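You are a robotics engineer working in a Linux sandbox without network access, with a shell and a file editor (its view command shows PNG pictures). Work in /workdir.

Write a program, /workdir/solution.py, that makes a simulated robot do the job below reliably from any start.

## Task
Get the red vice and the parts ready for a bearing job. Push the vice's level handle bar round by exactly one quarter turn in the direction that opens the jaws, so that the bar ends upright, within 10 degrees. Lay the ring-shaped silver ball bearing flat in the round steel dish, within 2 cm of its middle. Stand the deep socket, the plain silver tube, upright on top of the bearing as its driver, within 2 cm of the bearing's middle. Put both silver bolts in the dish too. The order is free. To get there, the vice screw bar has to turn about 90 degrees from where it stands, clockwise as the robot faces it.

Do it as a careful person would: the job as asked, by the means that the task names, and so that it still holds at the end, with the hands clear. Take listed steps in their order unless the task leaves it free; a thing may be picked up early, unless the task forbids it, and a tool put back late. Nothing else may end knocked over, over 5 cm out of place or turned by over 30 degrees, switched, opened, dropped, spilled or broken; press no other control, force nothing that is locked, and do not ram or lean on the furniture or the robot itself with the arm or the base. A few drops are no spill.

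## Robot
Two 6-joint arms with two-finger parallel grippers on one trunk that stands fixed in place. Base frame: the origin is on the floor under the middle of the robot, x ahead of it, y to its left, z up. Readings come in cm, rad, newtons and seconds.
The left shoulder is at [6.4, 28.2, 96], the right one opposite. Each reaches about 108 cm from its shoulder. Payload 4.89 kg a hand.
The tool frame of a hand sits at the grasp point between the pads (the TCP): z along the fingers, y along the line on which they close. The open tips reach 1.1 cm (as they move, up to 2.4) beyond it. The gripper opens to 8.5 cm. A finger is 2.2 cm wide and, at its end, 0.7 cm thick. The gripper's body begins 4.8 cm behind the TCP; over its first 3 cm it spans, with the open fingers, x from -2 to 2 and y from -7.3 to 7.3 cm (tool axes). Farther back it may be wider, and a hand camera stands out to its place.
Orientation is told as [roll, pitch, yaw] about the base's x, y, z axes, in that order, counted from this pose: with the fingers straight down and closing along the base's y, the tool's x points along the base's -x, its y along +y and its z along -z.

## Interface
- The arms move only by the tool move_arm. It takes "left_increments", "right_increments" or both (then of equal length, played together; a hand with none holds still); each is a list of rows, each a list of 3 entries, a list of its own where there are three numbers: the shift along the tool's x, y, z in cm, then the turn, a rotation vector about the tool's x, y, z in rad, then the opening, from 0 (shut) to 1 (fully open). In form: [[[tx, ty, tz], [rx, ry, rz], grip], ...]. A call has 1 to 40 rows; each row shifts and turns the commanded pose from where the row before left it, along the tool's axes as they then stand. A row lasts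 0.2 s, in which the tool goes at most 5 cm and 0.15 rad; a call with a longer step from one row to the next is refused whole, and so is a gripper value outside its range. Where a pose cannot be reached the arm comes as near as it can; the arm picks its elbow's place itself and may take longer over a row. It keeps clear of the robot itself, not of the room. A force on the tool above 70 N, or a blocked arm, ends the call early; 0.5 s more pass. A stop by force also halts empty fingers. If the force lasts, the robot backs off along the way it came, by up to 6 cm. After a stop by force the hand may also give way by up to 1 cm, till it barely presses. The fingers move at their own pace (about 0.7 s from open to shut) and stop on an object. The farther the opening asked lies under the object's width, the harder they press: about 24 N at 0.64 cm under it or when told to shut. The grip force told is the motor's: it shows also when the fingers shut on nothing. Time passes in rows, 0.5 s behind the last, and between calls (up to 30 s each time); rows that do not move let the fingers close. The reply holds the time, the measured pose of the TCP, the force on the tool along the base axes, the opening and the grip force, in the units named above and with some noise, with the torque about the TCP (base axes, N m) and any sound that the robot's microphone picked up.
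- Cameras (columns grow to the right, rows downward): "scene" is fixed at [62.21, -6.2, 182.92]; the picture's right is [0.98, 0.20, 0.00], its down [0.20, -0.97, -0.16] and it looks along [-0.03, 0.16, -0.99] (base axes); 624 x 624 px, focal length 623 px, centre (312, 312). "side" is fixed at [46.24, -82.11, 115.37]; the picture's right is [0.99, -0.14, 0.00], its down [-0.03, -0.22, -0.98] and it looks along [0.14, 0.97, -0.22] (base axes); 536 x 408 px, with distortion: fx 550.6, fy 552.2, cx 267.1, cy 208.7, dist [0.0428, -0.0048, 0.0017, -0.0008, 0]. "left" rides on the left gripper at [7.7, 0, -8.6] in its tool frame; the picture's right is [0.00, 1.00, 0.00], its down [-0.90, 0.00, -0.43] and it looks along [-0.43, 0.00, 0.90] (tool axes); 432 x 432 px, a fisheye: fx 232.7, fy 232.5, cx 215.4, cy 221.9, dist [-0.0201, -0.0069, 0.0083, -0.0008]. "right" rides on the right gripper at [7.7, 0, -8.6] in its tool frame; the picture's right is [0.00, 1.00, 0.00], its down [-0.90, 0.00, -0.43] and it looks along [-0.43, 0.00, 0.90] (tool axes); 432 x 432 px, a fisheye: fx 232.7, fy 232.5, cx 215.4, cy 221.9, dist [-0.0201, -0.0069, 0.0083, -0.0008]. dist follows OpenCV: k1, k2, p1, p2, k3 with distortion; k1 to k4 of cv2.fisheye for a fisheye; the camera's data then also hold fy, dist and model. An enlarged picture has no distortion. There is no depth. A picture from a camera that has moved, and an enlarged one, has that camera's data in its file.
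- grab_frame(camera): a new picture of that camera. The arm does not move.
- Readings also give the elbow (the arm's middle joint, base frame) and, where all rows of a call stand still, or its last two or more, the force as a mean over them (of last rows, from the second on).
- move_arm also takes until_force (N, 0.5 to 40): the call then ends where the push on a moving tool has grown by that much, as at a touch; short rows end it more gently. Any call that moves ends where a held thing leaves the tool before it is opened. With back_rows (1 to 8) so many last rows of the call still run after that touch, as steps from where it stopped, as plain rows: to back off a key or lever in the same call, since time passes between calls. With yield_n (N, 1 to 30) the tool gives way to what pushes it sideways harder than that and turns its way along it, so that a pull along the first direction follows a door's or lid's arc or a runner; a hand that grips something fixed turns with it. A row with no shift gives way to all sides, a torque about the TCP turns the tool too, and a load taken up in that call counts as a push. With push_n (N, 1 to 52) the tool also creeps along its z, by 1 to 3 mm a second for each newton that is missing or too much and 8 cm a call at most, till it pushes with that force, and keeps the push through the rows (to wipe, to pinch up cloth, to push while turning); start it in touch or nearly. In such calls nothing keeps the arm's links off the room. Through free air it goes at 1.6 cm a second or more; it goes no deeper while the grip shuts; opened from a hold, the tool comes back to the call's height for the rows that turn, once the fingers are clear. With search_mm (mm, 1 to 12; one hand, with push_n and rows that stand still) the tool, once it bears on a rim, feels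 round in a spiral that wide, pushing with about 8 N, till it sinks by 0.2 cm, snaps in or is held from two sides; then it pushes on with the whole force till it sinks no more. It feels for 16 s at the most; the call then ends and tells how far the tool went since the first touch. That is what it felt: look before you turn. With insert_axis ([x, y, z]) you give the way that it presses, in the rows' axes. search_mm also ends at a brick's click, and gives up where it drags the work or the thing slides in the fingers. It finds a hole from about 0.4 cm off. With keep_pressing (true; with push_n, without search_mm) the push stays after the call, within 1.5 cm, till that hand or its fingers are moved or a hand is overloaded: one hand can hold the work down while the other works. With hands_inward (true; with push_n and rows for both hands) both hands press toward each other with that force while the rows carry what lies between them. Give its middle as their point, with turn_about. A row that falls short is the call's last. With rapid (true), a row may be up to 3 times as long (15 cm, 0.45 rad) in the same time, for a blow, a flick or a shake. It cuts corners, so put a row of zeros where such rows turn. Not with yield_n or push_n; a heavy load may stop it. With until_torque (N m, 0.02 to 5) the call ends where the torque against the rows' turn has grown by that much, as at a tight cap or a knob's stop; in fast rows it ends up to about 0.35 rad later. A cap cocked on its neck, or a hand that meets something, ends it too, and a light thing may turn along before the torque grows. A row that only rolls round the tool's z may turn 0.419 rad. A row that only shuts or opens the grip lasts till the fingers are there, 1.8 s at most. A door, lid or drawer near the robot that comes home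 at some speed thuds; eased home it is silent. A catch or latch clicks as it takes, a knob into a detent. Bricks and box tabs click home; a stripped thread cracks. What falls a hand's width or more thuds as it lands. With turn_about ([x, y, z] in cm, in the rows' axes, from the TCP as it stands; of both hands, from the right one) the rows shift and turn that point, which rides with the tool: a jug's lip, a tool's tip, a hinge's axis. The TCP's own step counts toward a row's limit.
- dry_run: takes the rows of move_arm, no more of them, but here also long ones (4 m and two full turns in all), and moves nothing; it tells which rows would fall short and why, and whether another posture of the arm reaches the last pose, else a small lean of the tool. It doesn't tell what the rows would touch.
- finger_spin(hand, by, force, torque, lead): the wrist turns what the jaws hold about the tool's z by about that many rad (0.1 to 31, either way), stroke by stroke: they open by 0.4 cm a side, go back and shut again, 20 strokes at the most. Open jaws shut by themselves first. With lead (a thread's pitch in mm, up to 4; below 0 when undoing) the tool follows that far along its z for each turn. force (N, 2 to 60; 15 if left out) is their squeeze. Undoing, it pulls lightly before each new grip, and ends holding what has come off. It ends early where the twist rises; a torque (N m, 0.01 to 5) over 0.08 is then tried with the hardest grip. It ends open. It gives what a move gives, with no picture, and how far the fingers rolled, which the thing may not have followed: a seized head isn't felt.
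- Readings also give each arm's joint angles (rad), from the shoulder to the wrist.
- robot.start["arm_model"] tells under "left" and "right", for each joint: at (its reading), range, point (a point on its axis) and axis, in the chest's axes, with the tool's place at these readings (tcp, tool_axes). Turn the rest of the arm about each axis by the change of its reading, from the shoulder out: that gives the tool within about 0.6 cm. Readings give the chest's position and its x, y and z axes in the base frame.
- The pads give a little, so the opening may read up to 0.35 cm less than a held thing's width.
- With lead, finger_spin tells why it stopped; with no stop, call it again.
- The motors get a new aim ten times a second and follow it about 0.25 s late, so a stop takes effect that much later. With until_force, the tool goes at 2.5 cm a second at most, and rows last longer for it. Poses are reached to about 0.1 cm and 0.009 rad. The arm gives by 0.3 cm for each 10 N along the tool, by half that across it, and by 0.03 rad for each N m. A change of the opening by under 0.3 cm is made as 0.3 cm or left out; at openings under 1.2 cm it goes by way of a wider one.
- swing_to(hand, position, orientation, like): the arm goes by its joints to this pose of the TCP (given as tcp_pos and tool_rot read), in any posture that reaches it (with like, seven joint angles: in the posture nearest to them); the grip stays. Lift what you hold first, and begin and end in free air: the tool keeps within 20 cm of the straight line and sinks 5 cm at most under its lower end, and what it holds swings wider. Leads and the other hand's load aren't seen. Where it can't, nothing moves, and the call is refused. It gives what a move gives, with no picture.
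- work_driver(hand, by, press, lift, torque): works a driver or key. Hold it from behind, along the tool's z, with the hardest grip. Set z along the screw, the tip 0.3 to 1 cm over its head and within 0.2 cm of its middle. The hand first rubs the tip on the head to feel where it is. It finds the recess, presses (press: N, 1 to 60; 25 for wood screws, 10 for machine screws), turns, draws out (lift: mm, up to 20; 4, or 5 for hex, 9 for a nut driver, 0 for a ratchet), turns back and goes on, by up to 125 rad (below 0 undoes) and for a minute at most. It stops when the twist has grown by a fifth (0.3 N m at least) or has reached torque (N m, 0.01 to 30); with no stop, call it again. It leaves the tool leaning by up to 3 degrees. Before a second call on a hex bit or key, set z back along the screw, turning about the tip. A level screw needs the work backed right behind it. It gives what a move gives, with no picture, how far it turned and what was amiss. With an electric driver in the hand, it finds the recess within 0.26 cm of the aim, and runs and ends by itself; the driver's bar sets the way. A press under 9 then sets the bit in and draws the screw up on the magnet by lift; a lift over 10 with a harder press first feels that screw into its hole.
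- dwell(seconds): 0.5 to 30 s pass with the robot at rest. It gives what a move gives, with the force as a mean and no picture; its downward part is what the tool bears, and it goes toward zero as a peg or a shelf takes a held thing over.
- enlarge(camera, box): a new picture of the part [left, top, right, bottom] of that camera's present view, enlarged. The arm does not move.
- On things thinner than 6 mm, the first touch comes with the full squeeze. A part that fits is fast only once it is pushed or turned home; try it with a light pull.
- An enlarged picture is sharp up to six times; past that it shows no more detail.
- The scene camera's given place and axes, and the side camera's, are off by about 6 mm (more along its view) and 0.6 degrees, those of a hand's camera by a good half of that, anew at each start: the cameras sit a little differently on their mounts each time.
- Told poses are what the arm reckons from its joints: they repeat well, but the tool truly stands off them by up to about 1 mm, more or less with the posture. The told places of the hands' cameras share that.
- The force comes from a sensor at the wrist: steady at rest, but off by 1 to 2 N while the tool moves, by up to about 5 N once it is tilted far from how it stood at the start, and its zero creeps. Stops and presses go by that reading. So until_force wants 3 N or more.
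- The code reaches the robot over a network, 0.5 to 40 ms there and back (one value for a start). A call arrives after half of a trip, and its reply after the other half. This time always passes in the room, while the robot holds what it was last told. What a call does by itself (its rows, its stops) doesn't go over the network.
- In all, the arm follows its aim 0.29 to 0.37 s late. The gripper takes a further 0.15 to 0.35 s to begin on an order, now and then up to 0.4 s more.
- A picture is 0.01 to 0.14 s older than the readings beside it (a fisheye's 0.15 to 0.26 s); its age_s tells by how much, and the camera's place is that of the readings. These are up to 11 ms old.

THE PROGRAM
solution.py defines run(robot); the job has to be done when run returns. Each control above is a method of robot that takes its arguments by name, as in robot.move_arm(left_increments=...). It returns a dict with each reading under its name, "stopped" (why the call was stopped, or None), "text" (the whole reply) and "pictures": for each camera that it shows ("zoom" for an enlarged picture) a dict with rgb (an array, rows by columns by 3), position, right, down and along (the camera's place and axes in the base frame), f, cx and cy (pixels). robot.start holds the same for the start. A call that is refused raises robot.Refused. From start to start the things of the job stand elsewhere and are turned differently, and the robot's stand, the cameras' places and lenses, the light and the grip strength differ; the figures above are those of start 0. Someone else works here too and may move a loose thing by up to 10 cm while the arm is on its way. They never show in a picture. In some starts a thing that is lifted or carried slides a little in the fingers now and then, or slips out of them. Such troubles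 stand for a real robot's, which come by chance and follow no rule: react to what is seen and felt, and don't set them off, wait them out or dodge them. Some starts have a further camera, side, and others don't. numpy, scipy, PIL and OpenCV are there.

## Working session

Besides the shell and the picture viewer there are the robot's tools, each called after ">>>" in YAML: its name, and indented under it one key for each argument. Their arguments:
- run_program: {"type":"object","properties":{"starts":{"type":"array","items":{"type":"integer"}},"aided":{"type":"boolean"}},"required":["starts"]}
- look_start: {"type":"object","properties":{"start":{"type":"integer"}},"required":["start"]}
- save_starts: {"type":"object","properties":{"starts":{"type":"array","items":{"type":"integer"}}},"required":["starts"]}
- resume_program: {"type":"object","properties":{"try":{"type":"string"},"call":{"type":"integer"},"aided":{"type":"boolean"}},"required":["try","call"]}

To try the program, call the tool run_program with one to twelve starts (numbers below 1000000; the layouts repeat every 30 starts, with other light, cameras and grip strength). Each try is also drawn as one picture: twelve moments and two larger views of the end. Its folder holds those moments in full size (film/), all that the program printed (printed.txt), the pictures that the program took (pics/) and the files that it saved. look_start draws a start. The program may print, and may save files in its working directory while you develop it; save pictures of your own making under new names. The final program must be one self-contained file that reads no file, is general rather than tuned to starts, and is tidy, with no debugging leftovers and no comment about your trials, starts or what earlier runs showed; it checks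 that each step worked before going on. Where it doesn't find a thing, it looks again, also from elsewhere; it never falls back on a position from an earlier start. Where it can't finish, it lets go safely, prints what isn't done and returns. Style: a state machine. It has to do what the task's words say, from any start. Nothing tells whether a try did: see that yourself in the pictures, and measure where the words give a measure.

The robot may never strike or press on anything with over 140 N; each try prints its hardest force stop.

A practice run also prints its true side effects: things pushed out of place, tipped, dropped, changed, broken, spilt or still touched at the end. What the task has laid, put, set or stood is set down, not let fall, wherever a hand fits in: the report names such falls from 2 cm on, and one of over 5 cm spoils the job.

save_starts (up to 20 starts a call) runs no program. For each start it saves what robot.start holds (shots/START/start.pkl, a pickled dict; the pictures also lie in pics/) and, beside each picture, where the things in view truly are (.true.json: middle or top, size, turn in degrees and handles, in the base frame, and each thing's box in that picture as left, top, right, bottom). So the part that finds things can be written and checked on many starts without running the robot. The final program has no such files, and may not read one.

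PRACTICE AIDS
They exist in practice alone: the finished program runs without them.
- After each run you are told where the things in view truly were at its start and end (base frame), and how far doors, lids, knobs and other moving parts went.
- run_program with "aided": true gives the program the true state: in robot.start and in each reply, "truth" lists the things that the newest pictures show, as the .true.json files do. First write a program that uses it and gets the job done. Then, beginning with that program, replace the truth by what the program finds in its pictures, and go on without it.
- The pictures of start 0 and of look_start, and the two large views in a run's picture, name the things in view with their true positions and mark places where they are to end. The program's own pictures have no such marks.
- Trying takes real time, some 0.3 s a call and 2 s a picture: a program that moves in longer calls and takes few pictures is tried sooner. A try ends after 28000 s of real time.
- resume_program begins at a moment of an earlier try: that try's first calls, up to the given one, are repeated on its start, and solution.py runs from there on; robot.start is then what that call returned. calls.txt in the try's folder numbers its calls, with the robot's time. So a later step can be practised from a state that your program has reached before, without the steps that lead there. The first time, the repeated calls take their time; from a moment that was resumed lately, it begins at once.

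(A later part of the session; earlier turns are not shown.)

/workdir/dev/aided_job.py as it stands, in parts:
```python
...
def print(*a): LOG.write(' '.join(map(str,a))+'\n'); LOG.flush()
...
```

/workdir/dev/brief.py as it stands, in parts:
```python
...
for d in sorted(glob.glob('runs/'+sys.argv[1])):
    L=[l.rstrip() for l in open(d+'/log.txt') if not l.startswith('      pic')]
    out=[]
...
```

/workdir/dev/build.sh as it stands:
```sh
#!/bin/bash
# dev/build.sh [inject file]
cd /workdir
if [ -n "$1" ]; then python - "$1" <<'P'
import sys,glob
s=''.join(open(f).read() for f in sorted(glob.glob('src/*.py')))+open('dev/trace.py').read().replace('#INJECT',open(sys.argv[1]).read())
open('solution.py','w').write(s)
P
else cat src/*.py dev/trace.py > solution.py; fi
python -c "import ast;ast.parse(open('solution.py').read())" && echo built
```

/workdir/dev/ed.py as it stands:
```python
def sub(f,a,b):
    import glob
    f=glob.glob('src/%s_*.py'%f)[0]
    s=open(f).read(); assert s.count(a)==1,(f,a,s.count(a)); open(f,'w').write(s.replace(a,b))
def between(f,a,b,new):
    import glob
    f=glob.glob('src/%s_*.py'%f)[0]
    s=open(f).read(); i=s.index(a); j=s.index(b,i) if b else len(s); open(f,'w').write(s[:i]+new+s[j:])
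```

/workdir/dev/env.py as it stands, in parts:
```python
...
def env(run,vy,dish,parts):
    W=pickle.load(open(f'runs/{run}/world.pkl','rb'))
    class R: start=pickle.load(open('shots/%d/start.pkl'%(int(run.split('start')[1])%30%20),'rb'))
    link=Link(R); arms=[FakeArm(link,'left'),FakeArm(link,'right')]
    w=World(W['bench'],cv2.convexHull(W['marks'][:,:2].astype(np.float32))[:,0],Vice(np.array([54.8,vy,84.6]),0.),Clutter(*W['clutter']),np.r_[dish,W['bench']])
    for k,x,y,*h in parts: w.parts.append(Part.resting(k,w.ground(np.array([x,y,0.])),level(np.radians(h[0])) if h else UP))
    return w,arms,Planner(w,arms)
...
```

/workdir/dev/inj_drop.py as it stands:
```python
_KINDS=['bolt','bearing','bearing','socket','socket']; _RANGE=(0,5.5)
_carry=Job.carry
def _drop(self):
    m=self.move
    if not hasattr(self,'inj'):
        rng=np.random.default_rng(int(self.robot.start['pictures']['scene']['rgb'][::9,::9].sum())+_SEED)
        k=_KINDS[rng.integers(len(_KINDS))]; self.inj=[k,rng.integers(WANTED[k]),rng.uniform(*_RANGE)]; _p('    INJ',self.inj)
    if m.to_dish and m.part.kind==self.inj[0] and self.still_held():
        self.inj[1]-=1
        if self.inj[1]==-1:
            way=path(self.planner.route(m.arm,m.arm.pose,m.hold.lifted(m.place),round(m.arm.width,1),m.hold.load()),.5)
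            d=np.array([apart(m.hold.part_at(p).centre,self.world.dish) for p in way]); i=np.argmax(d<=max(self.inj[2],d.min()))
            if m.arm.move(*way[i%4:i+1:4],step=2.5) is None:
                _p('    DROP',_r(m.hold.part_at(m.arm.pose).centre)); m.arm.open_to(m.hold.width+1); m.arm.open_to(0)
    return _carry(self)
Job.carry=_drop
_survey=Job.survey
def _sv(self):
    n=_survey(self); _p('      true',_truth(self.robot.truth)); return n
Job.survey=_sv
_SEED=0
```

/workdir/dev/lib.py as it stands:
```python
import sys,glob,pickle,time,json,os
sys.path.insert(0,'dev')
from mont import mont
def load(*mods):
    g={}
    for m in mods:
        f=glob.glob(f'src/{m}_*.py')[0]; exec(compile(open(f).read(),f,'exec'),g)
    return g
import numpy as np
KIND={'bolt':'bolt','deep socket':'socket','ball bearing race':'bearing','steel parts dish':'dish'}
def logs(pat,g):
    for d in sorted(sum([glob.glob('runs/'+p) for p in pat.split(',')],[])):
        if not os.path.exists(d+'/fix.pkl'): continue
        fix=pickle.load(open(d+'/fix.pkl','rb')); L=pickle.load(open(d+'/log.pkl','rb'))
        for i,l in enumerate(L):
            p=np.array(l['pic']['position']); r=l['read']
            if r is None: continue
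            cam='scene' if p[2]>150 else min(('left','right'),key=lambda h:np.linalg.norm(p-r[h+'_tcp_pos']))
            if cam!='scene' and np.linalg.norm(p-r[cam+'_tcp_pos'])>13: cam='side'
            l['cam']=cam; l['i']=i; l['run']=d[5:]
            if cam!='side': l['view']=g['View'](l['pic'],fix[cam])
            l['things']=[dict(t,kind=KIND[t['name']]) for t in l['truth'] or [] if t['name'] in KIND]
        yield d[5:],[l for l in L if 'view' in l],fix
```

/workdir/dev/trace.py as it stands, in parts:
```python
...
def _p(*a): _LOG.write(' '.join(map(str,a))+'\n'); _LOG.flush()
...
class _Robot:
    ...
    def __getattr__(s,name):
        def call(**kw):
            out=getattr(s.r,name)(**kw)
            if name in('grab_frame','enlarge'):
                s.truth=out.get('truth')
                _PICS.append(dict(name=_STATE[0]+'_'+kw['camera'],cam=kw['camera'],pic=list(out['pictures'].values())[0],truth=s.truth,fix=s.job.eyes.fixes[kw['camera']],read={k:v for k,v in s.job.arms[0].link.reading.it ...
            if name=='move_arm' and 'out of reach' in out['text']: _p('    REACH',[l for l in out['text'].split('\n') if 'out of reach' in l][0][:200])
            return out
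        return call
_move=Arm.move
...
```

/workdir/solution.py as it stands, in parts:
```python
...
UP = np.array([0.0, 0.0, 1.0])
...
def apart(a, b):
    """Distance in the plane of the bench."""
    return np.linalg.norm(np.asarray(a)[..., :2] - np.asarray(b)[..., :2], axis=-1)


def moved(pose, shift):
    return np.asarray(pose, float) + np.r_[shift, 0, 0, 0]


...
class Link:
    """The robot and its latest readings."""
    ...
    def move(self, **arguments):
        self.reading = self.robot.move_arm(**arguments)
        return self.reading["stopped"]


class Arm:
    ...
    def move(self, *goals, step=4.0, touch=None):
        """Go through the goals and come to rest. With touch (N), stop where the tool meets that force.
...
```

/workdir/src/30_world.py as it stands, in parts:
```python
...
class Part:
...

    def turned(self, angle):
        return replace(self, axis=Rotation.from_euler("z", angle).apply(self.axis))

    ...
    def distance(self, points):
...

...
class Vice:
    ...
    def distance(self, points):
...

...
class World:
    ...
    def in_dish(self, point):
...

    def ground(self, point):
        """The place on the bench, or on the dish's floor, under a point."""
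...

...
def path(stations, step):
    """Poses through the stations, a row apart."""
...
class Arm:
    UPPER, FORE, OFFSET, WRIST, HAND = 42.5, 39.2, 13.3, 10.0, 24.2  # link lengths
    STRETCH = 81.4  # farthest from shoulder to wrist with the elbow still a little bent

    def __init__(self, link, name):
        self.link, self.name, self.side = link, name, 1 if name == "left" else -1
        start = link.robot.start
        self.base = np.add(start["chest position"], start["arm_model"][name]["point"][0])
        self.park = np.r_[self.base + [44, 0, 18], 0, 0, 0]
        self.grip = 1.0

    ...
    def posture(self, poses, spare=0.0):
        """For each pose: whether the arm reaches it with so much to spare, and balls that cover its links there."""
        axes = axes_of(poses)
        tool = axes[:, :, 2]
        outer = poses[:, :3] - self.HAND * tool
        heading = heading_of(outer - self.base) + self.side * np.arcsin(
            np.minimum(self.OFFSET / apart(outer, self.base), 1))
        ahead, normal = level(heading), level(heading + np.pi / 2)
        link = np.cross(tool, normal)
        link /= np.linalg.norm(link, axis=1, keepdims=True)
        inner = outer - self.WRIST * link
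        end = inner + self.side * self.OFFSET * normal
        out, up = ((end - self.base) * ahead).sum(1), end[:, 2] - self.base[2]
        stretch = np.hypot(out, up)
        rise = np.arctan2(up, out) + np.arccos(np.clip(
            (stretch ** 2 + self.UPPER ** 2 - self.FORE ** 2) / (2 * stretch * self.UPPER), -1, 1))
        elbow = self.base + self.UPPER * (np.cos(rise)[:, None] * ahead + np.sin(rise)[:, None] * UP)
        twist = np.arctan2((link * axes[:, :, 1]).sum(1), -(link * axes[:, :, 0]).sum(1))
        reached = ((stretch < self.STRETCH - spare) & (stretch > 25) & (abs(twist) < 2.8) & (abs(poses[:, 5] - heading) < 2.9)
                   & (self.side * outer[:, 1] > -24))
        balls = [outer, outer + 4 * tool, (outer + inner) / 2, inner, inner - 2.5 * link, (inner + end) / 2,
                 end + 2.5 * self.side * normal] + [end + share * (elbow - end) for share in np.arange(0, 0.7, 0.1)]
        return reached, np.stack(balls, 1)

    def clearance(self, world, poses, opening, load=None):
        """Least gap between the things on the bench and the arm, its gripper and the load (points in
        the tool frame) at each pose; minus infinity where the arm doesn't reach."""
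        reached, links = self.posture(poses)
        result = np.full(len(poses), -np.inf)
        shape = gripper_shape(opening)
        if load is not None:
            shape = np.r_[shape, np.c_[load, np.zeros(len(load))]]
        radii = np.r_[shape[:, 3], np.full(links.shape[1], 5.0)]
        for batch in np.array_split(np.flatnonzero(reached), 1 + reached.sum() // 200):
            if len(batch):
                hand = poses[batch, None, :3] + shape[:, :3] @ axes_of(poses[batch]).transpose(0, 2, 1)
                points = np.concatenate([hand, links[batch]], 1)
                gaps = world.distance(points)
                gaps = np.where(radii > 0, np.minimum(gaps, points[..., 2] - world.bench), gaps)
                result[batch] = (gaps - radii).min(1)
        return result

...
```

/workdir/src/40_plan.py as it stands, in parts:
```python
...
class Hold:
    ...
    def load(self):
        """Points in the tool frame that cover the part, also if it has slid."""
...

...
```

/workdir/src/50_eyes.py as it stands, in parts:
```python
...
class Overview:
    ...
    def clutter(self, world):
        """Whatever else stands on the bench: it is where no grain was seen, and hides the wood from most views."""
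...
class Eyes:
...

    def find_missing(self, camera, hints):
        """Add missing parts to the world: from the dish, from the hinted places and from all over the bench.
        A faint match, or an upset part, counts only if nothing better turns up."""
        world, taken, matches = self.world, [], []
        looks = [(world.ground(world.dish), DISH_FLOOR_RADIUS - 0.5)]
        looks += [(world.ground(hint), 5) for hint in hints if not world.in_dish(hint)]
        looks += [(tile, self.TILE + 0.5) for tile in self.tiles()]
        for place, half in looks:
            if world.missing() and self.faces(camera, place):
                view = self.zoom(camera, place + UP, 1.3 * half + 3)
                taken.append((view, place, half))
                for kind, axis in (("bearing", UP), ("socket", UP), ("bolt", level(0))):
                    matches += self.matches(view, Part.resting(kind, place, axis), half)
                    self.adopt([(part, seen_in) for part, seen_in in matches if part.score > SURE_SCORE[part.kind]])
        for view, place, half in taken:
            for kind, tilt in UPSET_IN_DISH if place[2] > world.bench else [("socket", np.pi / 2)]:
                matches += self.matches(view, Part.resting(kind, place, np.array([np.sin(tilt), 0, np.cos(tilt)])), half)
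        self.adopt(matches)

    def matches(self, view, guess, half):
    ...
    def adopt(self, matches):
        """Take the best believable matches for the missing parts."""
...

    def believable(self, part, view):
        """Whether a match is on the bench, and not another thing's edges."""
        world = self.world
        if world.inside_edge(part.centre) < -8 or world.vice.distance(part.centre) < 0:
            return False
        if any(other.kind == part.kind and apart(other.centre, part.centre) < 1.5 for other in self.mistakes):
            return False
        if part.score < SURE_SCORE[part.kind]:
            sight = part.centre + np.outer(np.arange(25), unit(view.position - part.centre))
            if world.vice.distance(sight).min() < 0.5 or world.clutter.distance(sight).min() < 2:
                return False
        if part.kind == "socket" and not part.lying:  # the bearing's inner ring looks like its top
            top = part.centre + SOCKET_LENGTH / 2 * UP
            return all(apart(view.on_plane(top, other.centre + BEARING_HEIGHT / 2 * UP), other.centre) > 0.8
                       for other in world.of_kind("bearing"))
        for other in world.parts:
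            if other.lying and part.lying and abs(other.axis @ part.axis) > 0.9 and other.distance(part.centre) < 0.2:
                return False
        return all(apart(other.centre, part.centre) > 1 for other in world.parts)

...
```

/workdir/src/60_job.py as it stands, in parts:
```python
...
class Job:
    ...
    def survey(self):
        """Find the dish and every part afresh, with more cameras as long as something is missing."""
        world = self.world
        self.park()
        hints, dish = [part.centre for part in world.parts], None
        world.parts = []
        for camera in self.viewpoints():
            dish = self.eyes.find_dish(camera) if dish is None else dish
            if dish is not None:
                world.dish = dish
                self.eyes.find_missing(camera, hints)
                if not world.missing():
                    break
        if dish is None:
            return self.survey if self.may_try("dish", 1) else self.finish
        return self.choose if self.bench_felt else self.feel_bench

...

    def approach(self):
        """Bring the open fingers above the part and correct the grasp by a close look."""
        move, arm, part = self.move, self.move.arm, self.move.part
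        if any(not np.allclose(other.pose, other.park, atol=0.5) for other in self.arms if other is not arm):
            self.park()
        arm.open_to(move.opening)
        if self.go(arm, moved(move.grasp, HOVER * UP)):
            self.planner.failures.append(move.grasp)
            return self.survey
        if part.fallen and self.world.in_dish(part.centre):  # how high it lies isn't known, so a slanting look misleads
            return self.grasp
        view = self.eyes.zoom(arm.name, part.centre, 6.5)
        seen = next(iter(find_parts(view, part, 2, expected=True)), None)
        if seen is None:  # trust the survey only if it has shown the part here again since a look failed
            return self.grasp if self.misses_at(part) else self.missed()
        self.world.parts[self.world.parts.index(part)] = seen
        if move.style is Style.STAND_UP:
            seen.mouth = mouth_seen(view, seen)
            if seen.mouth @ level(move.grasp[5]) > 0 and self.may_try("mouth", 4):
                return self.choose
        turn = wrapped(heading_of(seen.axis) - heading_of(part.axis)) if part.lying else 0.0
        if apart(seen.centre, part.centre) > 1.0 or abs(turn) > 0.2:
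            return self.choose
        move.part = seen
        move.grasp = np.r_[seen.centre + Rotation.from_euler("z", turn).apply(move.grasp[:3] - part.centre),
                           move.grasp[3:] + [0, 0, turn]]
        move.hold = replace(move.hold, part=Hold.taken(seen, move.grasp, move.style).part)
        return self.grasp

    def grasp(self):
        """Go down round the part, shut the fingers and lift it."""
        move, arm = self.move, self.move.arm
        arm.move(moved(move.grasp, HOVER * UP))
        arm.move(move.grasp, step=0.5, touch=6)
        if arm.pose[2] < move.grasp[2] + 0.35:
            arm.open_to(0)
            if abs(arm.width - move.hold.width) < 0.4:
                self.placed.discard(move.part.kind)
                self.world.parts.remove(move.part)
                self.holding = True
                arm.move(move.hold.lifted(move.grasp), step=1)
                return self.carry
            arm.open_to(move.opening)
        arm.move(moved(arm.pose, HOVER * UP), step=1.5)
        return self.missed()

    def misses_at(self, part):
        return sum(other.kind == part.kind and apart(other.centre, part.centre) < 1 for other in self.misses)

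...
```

```bash
cd /workdir; cat > dev/t33.py <<'E'
import sys; sys.path.insert(0,'dev')
from env import *
w,arms,pl=env('016_start63',7,[89.5,21],[])
a=arms[0]
for pose in ([92.0,19.68,85.73,-0.012,0.436,1.965],[91.77,19.65,84.8,0,0.433,1.97],[91.7+.31,19.73,84.81+1.01,0.0,-0.44,-1.17],[91.7,19.73,84.81,0.0,-0.44,-1.17]):
    pose=np.array(pose); ok,L=a.posture(pose[None]); print(pose,ok,a.clearance(w,pose[None],6.9))
    if pose[2]>85: 
        for b in L[0]: print('   ',b.round(1),'%.1f'%(w.clutter.distance(b[None])[0]-5))
solid=w.clutter.distances<0; top=(solid*np.arange(solid.shape[2])).max(2); c=w.clutter.corner
print(c); 
for y in range(56,24,-2): print('%3d'%y,' '.join('%2d'%top[int(x-c[0]),int(y-c[1])] for x in range(58,104,2)))
print('   ',' '.join('%2d'%(x%100) for x in range(58,104,2)))
E
python dev/t33.py; python - <<'E'
import json,glob
for f in glob.glob('/workdir/shots/3/pics/*scene*.true.json'):
    for t in json.load(open(f)) if isinstance(json.load(open(f)),list) else json.load(open(f))['things']: 
        if 'grind' in t['name']: print(t)
E
```

```text
[ 9.200e+01  1.968e+01  8.573e+01 -1.200e-02  4.360e-01  1.965e+00] [ True] [0.56406756]
    [ 87.8  29.  107.7] 5.4
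    [ 88.5  27.5 104. ] 5.2
    [ 82.9  29.  106.7] 5.0
    [ 78.   29.  105.8] 6.7
    [ 75.5  29.  105.3] 6.3
    [ 78.   35.6 105.8] 2.3
    [ 77.9  44.8 105.8] 1.2
    [ 77.9  42.3 105.8] 1.2
    [ 74.3  42.3 107.2] 1.6
    [ 70.6  42.2 108.6] 1.1
    [ 66.9  42.2 110. ] 1.6
    [ 63.3  42.2 111.4] 2.5
    [ 59.6  42.2 112.8] 4.9
    [ 55.9  42.2 114.1] 7.0
[91.77  19.65  84.8    0.     0.433  1.97 ] [ True] [0.29951653]
[92.01 19.73 85.82  0.   -0.44 -1.17] [ True] [0.61562821]
    [ 88.   29.2 107.7] 5.2
    [ 88.7  27.7 104.1] 5.0
    [ 83.1  29.2 106.8] 4.9
    [ 78.1  29.2 105.9] 6.5
    [ 75.7  29.1 105.5] 6.3
    [ 78.1  35.8 105.9] 2.3
    [ 78.   45.  105.9] 1.4
    [ 78.1  42.5 105.9] 1.4
    [ 74.4  42.4 107.3] 1.8
    [ 70.7  42.4 108.7] 1.3
    [ 67.   42.4 110. ] 1.6
    [ 63.4  42.4 111.4] 2.5
    [ 59.7  42.3 112.8] 4.9
    [ 56.   42.3 114.1] 7.0
[91.7  19.73 84.81  0.   -0.44 -1.17] [ True] [0.34924801]
[ 57.32053514 -32.51832369  80.07658799]
 56  0  0  0  0  0  0 12 11  0  0  9  9  0  0  0  0  0  0  0  0  0  0  9
 54  0  0  0  0  0  0 14 11  0  9  9  9  9  9  9  9  9  9  9  9 12 11 11
 52  0  0  0  0  0 14 14 14  0 12 10 12 12 12 13 13 12 12  9 14 14 14 14
 50  0  0  0  0  0 19 19 14  0 14 16 16 16 16 16 15 14 14 11 14 14 19 15
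 48  0  0  0  0  0 22 21 14  0 15 17 18 18 18 16 15 14 14 15 21 20 20 15
 46  0  0  0  0  0 22 21 14  0 17 18 18 19 19 16 16 18 17 22 22 21 20 15
 44  0  0  0  0  0 22 22 20  0 18 19 19 19 19 18 19 19 17 22 22 22 20 14
 42  0  0  0  0  0 22 22 20  0 19 19 19 19 19 20 20 19 17 22 22 22 20 13
 40  0  0  0  0  0 22 22 20  0 19 19 19 19 19 21 20 19 17 22 22 20 19  0
 38  0  0  0  0  0  0 19 17  0  0  9  9  9  9 21 20 19  0 19 19 18 17  0
 36  0  0  0  0  0  0  0  0  0  0  0  0  0  0  0  0  0  0  0  0  0  0  0
 34  0  0  0  0  0  0  0  0  0  0  0  0  0  0  0  0  0  0  0  0  0  0  0
 32  0  0  0  0  0  0  0  0  0  0  0  0  0  0  0  0  0  0  0  0  0  0  0
 30  0  0 14  0  0  0  0  0  0  0  0  0  0  0  0  0  0  0  0  0  0  0  0
 28  0 12 14  9  0  0  0  0  0  0  0  0  0  0  0  0  0  0  0  0  0  0  0
 26  0 12 14  9  0  0  0  0  0  0  0  0  0  0  0  0  0  0  0  0  0  0  0
    58 60 62 64 66 68 70 72 74 76 78 80 82 84 86 88 90 92 94 96 98  0  2
{'name': 'bench grinder plug', 'centre': [64.8, 24.5, 88.5], 'size': [3.6, 4.0, 4.3], 'yaw': 90.0, 'tilt': 90, 'foot_top_z': [86.5, 90.5], 'box': [474, 336, 501, 357]}
{'name': 'bench grinder cord', 'centre': [71.3, 28.9, 81.2], 'corners': [[66.4, 24.3, 81.3], [77.5, 36.5, 82.0], [77.5, 36.5, 82.0], [65.9, 24.6, 84.1]], 'top_z': 85.5, 'box': [474, 356, 557, 433]}
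{'name': 'bench grinder wheels', 'centre': [83.0, 45.0, 92.5], 'moves': 'turns', 'axis': [-1.0, 0.0, 0.0], 'pivot': [83.0, 45.0, 92.5], 'now': 0.0, 'shut_open': [0.0, 180.0]}
```

```bash
cd /workdir; ls runs/017_start63 runs/017_start63/film
```

```text
runs/017_start63:
calls.txt
film
film.png
printed.txt
solution.py

runs/017_start63/film:
00_0s.png
01_21s.png
02_49s.png
03_71s.png
04_92s.png
05_123s.png
06_153s.png
07_192s.png
08_234s.png
09_278s.png
10_358s.png
11_405s.png
```

View /workdir/runs/017_start63/film.png

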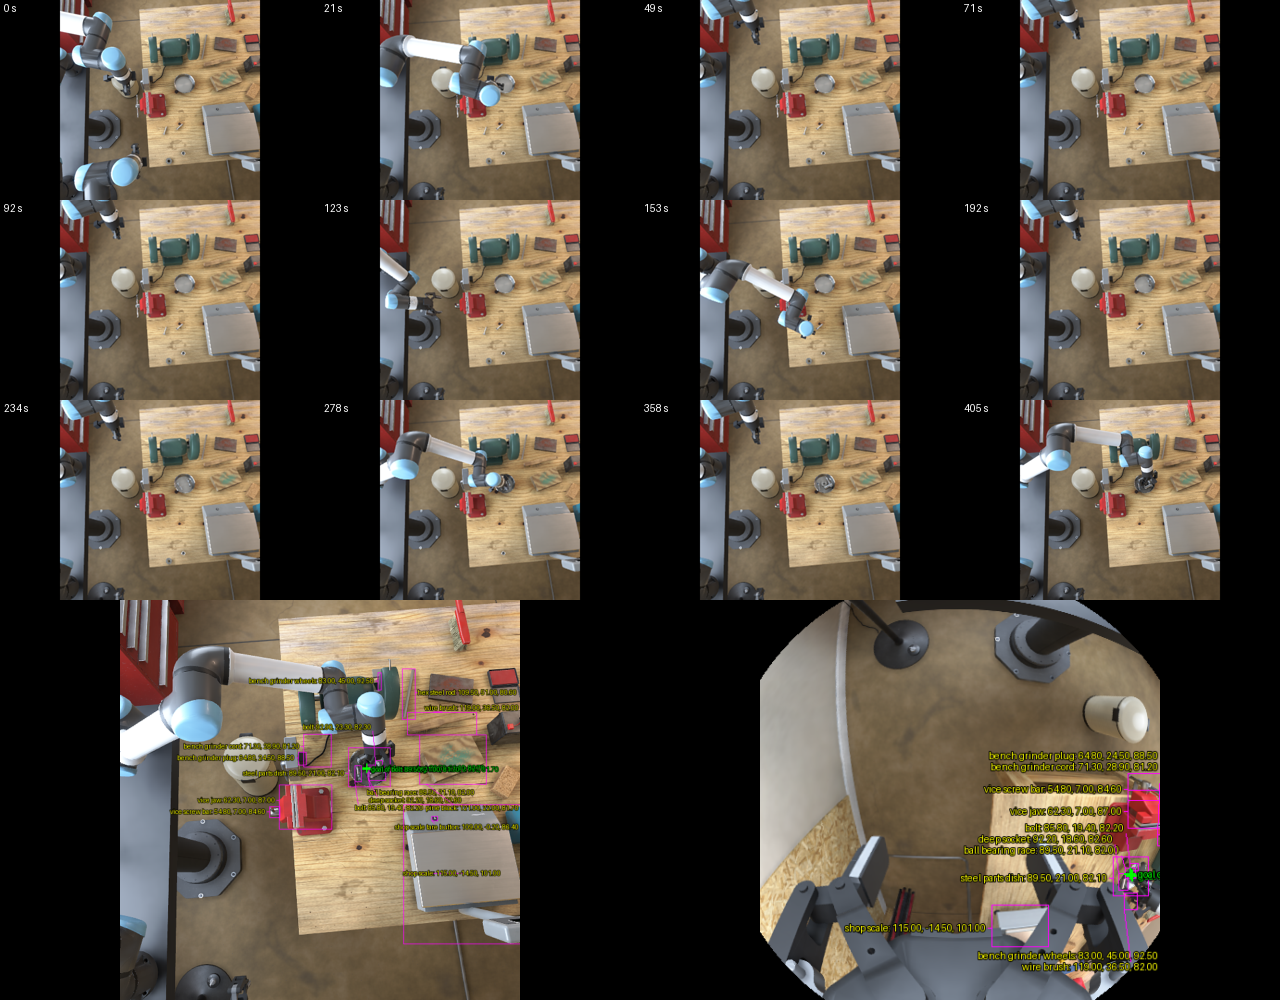

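```bash
cd /workdir; cat src/*.py > solution.py; cat >> solution.py <<'E'

def run(robot):
    link=Link(robot); r=robot.start
    a=Arm.__new__(Arm); a.link,a.name,a.side,a.grip=link,'left',1,0.0; a.base=np.array(BASE)
    a.move(moved(a.pose,18*UP))
    def pose_for(end):
        p=np.r_[end+[25,-13,3],0,-1.3,0]
        for _ in range(8): p[:3]+=end-a.posture(p[None])[1][0,7]
        return p
    for x,y in [(66,45),(70,45),(74,45),(78,45),(83,45),(78,42),(78,38),(78,35),(78,32),(72,38),(72,35),(72,32)]:
        z=110.
        a.move(pose_for(np.array([x,y,113.])),pose_for(np.array([x,y,z])))
        while z>97:
            z-=.4; a.move(pose_for(np.array([x,y,z])))
            t=[l for l in link.reading['text'].split('\n') if 'leant' in l]
            if t: break
        B=a.posture(a.pose[None])[1][0]
        print(x,y,'end',B[7].round(1),'slope %.2f'%((B[-1,2]-B[7,2])/apart(B[-1],B[7])),t,flush=True)
        a.move(moved(a.pose,(113-z)*UP))
E
python - <<'E'
import pickle,numpy as np
s=pickle.load(open('/workdir/shots/3/start.pkl','rb')); b=np.add(s["chest position"], s["arm_model"]['left']["point"][0]); print(b)
open('/workdir/solution.py','a').write('BASE=%s\n'%b.tolist())
E
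```

```text
[ 6.   41.98 96.  ]
```

>>> resume_program:
  try: "016_start63"
  call: 231

```text
start 63: the program ran to its end; ended at 668 s after 200 calls; force stops 0; side effects: spark socket tipped; spark socket was dropped, not set down; picture: runs/018_start63/film.png
truly, at the start (base frame, cm): vice screw bar middle [55.0, 7.0, 84.6], turned to 0.0 degrees (shut 0.0, open 200.0); ball bearing race middle [73.1, -31.2, 80.6], turned -21.0 degrees; steel parts dish middle [89.5, 21.0, 82.1], turned 107.0 degrees; deep socket middle [82.7, -26.6, 83.0], turned -86.0 degrees; bolt middle [82.9, -9.5, 80.9], turned 36.0 degrees; bolt middle [72.6, -11.3, 80.9], turned 65.0 degrees; vice jaw middle [62.5, 7.0, 87.0], slid to 0.0 (shut 0.0, open 8.0); bench grinder plug middle [64.8, 24.5, 88.5], turned 90.0 degrees; bench grinder cord middle [71.3, 28.9, 81.2]
truly, at the end (base frame, cm): vice screw bar middle [54.8, 7.0, 84.6], turned to 90.9 degrees (shut 0.0, open 200.0); ball bearing race middle [89.5, 21.1, 82.0], turned 54.0 degrees; steel parts dish middle [89.5, 21.0, 82.1], turned 107.0 degrees; deep socket middle [92.2, 18.6, 82.6], turned -68.0 degrees; bolt middle [85.8, 19.4, 82.2], turned -83.0 degrees; bolt middle [92.9, 23.3, 82.3], turned 109.0 degrees; shop scale tare button middle [109.0, -0.2, 86.4], slid to -0.0 (shut 0.0, open 0.2); bench grinder wheels middle [83.0, 45.0, 92.5], turned to 0.0 degrees (shut 0.0, open 180.0); bench grinder plug middle [64.8, 24.5, 88.5], turned 90.0 degrees; pine block middle [121.0, 22.0, 81.7], turned -164.0 degrees; wire brush middle [119.0, 36.5, 82.0], turned -172.0 degrees; bench grinder cord middle [71.3, 28.9, 81.2]
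truly, parts that move: vice screw bar turns from 0 (shut) to 200 (open) degrees: 0 at the start, 0 to 90.9 on the way, 90.9 at the end; vice jaw slides from 0 (shut) to 80 (open) mm: 0 at the start, 0 to 1.5 on the way, 1.5 at the end; bench grinder wheels turns from 0 (shut) to 180 (open) degrees: 0 at the start, 0 to 0 on the way, 0 at the end; shop scale tare button slides from 0 (shut) to 2 (open) mm: -0 at the start, -0 to -0 on the way, -0 at the end
66 45 end [ 66.5  41.2 108.9] slope 0.60 ['the left forearm leant on something, up to 54 N']
70 45 end [ 69.9  45.  108.4] slope 0.53 ['the left forearm leant on something, up to 31 N']
74 45 end [ 74.   45.  107.4] slope 0.45 ['the left forearm leant on something, up to 12 N']
78 45 end [ 78.   45.  105.8] slope 0.38 ['the left forearm leant on something, up to 16 N']
83 45 end [ 82.9  45.1 104.9] slope 0.23 ['the left forearm leant on something, up to 7 N']
78 42 end [ 77.9  42.1 105.7] slope 0.38 ['the left forearm leant on something, up to 5 N']
78 38 end [ 78.   37.9 104.2] slope 0.41 ['the left forearm leant on something, up to 11 N']
78 35 end [ 78.   35.  102.6] slope 0.43 ['the left forearm leant on something, up to 6 N']
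78 32 end [78.  31.9 99.5] slope 0.48 ['the left forearm leant on something, up to 21 N']
72 38 end [ 72.   37.9 106. ] slope 0.54 ['the left forearm leant on something, up to 7 N']
72 35 end [ 72.   34.8 103.7] slope 0.58 ['the left forearm leant on something, up to 11 N']
72 32 end [71.9 31.9 99.4] slope 0.67 ['the left forearm leant on something, up to 17 N']
```

```bash
cd /workdir; cat > dev/t34.py <<'E'
import sys; sys.path.insert(0,'dev')
from env import *
import re
C=[(69.9,45,108.4),(74,45,107.4),(78,45,105.8),(82.9,45.1,104.9),(77.9,42.1,105.7),(78,37.9,104.2),(78,35,102.6),(78,31.9,99.5),(72,37.9,106),(72,34.8,103.7),(71.9,31.9,99.4)]
for r in sorted(glob.glob('runs/01[456]_*')):
    L=open(f'{r}/log.txt').read()
    v=re.findall(r'find_vice>.*vice\[(.*?)\] h(\S+).*dish \[(.*?)\]',L)[-1]; vy=round(eval(v[0])[1])
    w,arms,pl=env(r[5:],vy,[80,-20],[]); a=arms[0]; out=[]
    for e in C:
        end=np.array(e)+[0,vy-7,0]; p=np.r_[end+[25,-13,3],0,-1.3,0]
        for _ in range(8): p[:3]+=end-a.posture(p[None])[1][0,7]
        if len(sys.argv)>1: out.append(a.clearance(w,p[None],0)[0])
        else:
            B=a.posture(p[None])[1][0]; pts=np.linspace(B[7],B[-1],40); out.append(w.clutter.distance(pts).min())
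    print(r[5:],vy,np.round(out,1))
E
python dev/t34.py
```

```text
014_start35 12 [5.6 5.7 5.4 4.6 5.  3.5 2.7 3.7 3.3 2.3 3.4]
014_start36 12 [5.7 5.6 5.4 4.7 5.1 3.6 3.4 3.9 3.5 2.7 3.7]
014_start45 7 [5.9 5.9 5.7 4.7 5.8 4.8 4.4 4.4 4.3 4.  4.4]
014_start47 12 [5.8 6.  5.7 4.9 5.2 3.8 3.8 4.3 3.5 3.1 4. ]
014_start61 7 [5.7 5.3 5.2 4.7 5.  3.9 4.3 4.6 3.7 3.9 4.7]
014_start75 7 [5.9 6.4 6.1 5.  6.  4.8 4.3 4.6 4.4 3.9 4.7]
015_start60 12 [6.  6.1 5.8 5.  5.4 4.  3.8 4.3 3.7 3.1 4. ]
015_start62 12 [5.9 5.9 5.7 4.8 5.2 3.8 3.2 4.4 3.6 2.8 3.9]
015_start63 7 [5.8 6.3 6.  5.2 5.9 4.7 4.6 5.3 4.3 4.3 5.2]
015_start64 7 [5.6 5.4 5.2 4.6 4.9 3.9 4.2 4.5 3.8 3.8 4.6]
015_start67 12 [5.8 5.6 5.4 4.6 5.1 3.8 3.7 4.  4.  3.3 3.5]
015_start68 12 [5.7 5.9 5.5 4.7 5.  3.6 3.5 4.4 3.4 3.2 4.1]
015_start69 7 [6.1 6.4 6.2 5.2 6.1 4.9 4.4 4.7 4.4 4.1 4.6]
015_start72 17 [6.  6.  5.7 4.7 5.3 3.8 2.9 3.6 3.6 1.7 3.5]
016_start60 12 [6.  6.1 5.8 5.1 5.3 3.9 3.8 4.3 3.7 3.1 4. ]
016_start63 7 [5.9 6.3 6.1 5.2 6.  4.8 4.3 5.1 4.3 4.  5. ]
016_start64 7 [5.8 5.9 5.6 4.5 5.1 4.  4.5 4.8 3.9 4.2 4.8]
016_start65 12 [5.9 6.  5.8 5.  5.3 3.8 3.1 3.8 3.6 2.7 3.6]
016_start68 12 [5.8 5.8 5.6 4.8 5.1 3.7 3.5 4.4 3.5 3.1 4. ]
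016_start69 7 [6.2 6.3 6.1 4.9 5.6 4.5 4.6 4.8 4.1 4.2 4.6]
016_start72 17 [5.9 5.9 5.6 4.6 5.2 3.7 2.8 3.6 3.6 1.7 3.5]
016_start73 12 [6.  6.  5.8 5.  5.3 3.8 3.1 4.4 3.6 2.7 3.8]
```

```bash
cd /workdir; python - <<'E'
import sys; sys.path.insert(0,'dev')
from ed import *
sub('30','''        balls = [outer, outer + 4 * tool, (outer + inner) / 2, inner, inner - 2.5 * link, (inner + end) / 2,
                 end + 2.5 * self.side * normal] + [end + share * (elbow - end) for share in np.arange(0, 0.7, 0.1)]
''','''        balls = [outer, outer + 4 * tool, (outer + inner) / 2, inner, inner - 2.5 * link, (inner + end) / 2,
                 end + 2.5 * self.side * normal]
        balls += [end + share * (elbow - end) - self.FORE_BULK * UP for share in np.arange(0, 0.7, 0.1)]
''')
sub('30','''    STRETCH = 81.4''','''    LINK_RADIUS, FORE_BULK = 5.0, 1.6  # of the balls that cover the links, and what the forearm needs more underneath
    STRETCH = 81.4''')
sub('30','np.full(links.shape[1], 5.0)','np.full(links.shape[1], self.LINK_RADIUS)')
sub('60','''        if arm.pose[2] < move.grasp[2] + 0.35:
''','''        if arm.pose[2] < move.grasp[2] + (1.3 if self.askew(move.part) else 0.35):
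''')
sub('60','''        if part.fallen and self.world.in_dish(part.centre):  # how high it lies isn't known, so a slanting look misleads
''','''        if self.askew(part):  # a slanting look would mislead
''')
sub('60','''    def approach(self):''','''    def askew(self, part):
        """Whether it is a socket fallen in the dish: that may lie on the other parts, higher than it seems."""
        return part.fallen and self.world.in_dish(part.centre)

    def approach(self):''')
# known places
sub('50','''    def find_missing(self, camera, hints):
        """Add missing parts to the world: from the dish, from the hinted places and from all over the bench.''','''    def find_missing(self, camera, known):
        """Add missing parts to the world: from the dish, from where they were known and from all over the bench.''')
sub('50','''        looks += [(world.ground(hint), 5) for hint in hints if not world.in_dish(hint)]''','''        looks += [(world.ground(part.centre), 5) for part in known if not world.in_dish(part.centre)]''')
sub('50','''        self.adopt(matches)
''','''        self.adopt([(part, view) for part, view in matches if any(part.same_as(other) for other in known)])
        self.adopt(matches)
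''')
sub('50','''any(other.kind == part.kind and apart(other.centre, part.centre) < 1.5 for other in self.mistakes)''','''any(part.same_as(other) for other in self.mistakes)''')
sub('30','''    def turned(self''','''    def same_as(self, other):
        return (self.kind, self.lying) == (other.kind, other.lying) and apart(self.centre, other.centre) < 1.2

    def turned(self''')
sub('60','''sum(other.kind == part.kind and apart(other.centre, part.centre) < 1 for other in self.misses)''','''sum(part.same_as(other) for other in self.misses)''')
sub('60','''        hints, dish = [part.centre for part in world.parts], None
        world.parts = []
''','''        known, world.parts, dish = world.parts, [], None
''')
sub('60','find_missing(camera, hints)','find_missing(camera, known)')
s=open('dev/trace.py').read()
s=s.replace("            return out\n","            if 'leant' in out['text']: _p('    LEANT',[l for l in out['text'].split('\\n') if 'leant' in l][0][:200])\n            return out\n")
open('dev/trace.py','w').write(s)
E
python - <<'E'
import pickle,glob,json
for n in range(20):
    T={}
    for f in glob.glob(f'/workdir/shots/{n}/pics/*.true.json'):
        J=json.load(open(f)); J=J if isinstance(J,list) else J['things']
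        for t in J: T[t['name']+str(t['centre'])]=t
    d=[t['centre'] for t in T.values() if t['name']=='steel parts dish'][0]; v=[t['centre'] for t in T.values() if t['name']=='vice screw bar'][0]
    print((n,round(v[1]),d[0],round(d[1]-v[1],1)),end=' ')
E
```

```text
(0, 12, 83.2, 0.7) (1, 7, 94.7, 9.1) (2, 12, 90.8, 12.6) (3, 7, 89.5, 14.0) (4, 7, 86.1, -1.9) (5, 12, 74.2, -16.6) (6, 12, 86.3, 19.4) (7, 12, 83.7, -7.0) (8, 12, 86.1, 1.6) (9, 7, 84.7, -0.6) (10, 12, 86.9, 3.6) (11, 12, 85.2, 3.8) (12, 17, 87.9, 9.2) (13, 12, 93.7, 12.6) (14, 7, 86.2, 7.1) (15, 7, 100.0, 11.7) (16, 12, 95.8, 13.2) (17, 12, 89.5, 17.4) (18, 12, 88.1, 13.1) (19, 17, 87.7, 1.7) 
```

```bash
cd /workdir; (timeout 575 python dev/seq.py '[(7,100,11.7),(7,95,9),(7,90,14),(7,86,19),(7,92,19),(7,97,17),(7,100,15),(7,80,19),(7,82,14),(17,90,17),(17,96,15)]' > /tmp/a.txt 2>&1 & timeout 575 python dev/seq.py '[(12,86,19.4),(12,90,17.4),(12,96,13),(12,91,12.6),(12,85,4),(12,94,19),(12,99,17),(12,80,19),(12,82,14),(17,86,19),(17,99,12)]' > /tmp/b.txt 2>&1; wait); cat /tmp/a.txt /tmp/b.txt; python dev/t34.py x | tail -5
```

```text
7 100 11.7 ok   rbo_1 lbo>4 lbo>6 lbe>3 rso_1 lso>1 19s
7 95 9 ok   lbo>3 lbo>2 lbe>2 rso_1 lso>0 7s
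7 90 14 ok   lbo>2 lbo>2 rbe_0 lbe>1 rso_1 lso>0 8s
7 86 19 ok   rbo_1 lbo>1 lbo>2 rbe_0 lbe>1 rso_1 lso>0 17s
7 92 19 ok   rbo_1 lbo>1 lbo>3 lbe>3 rso_1 lso>0 14s
7 97 17 ok   lbo>5 lbo>4 lbe>3 rso_1 lso>1 17s
7 100 15 ok   lbo>7 lbo>8 lbe>4 rso_1 lso>2 23s
7 80 19 ok   rbo>3 lbo>2 lbe>2 rso>2 7s
7 82 14 ok   rbo>2 lbo>1 rbe_0 lbe>1 rso>2 8s
17 90 17 ok   lbo>2 lbo>2 lbe>1 lso>3 9s
17 96 15 ok   lbo>3 lbo>2 lbe>2 lso>4 6s
12 86 19.4 ok   lbo>4 lbo>2 lbe>2 rso_1 lso>0 13s
12 90 17.4 ok   lbo>4 lbo>1 lbe>2 rso_1 lso>0 11s
12 96 13 ok   lbo>3 lbo>2 lbe>2 rso_1 lso>0 6s
12 91 12.6 ok   lbo>2 lbo>2 lbe>3 rso_1 lso>0 7s
12 85 4 ok   lbo>2 lbo>1 lbe>1 rso>2 7s
12 94 19 ok   lbo>3 lbo>3 lbe>4 rso_1 lso>0 10s
12 99 17 ok   lbo>7 lbo>5 lbe>5 rso_1 lso>1 32s
12 80 19 ok   lbo>2 lbo>3 lbe>2 rso_1 lso>0 15s
12 82 14 ok   lbo>3 lbo>2 lbe>2 rso>2 10s
17 86 19 ok   lbo>2 lbo>1 lbe>1 lso>3 7s
17 99 12 ok   lbo>3 lbo>3 lbe>3 lso>3 6s
016_start65 12 [ 0.9  1.1  0.8 -0.3  0.3 -1.2 -1.9 -2.2 -1.4 -2.3 -2.5]
016_start68 12 [ 0.8  0.9  0.6 -0.5  0.1 -1.3 -1.5 -1.7 -1.5 -2.1 -1.9]
016_start69 7 [ 1.2  1.3  1.1 -0.1  0.6 -0.3 -0.6 -0.2 -0.9 -1.2 -1.1]
016_start72 17 [ 0.9  1.   0.6 -1.2  0.2 -1.3 -2.2 -2.7 -1.4 -3.3 -3.9]
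016_start73 12 [ 1.   1.2  0.8 -0.3  0.3 -1.2 -1.9 -2.2 -1.4 -2.3 -2.5]
```

```bash
cd /workdir; sed -i "s/^_KINDS=.*/_KINDS=['socket']; _RANGE=(1.5,9.5)/" dev/inj_drop.py; dev/build.sh dev/inj_drop.py; python - <<'E'
s=open('/workdir/dev/brief.py').read()
s=s.replace("not l.startswith('      pic')","not l.startswith(('      pic','      true'))")
open('/workdir/dev/brief.py','w').write(s)
E
```

```text
built
```

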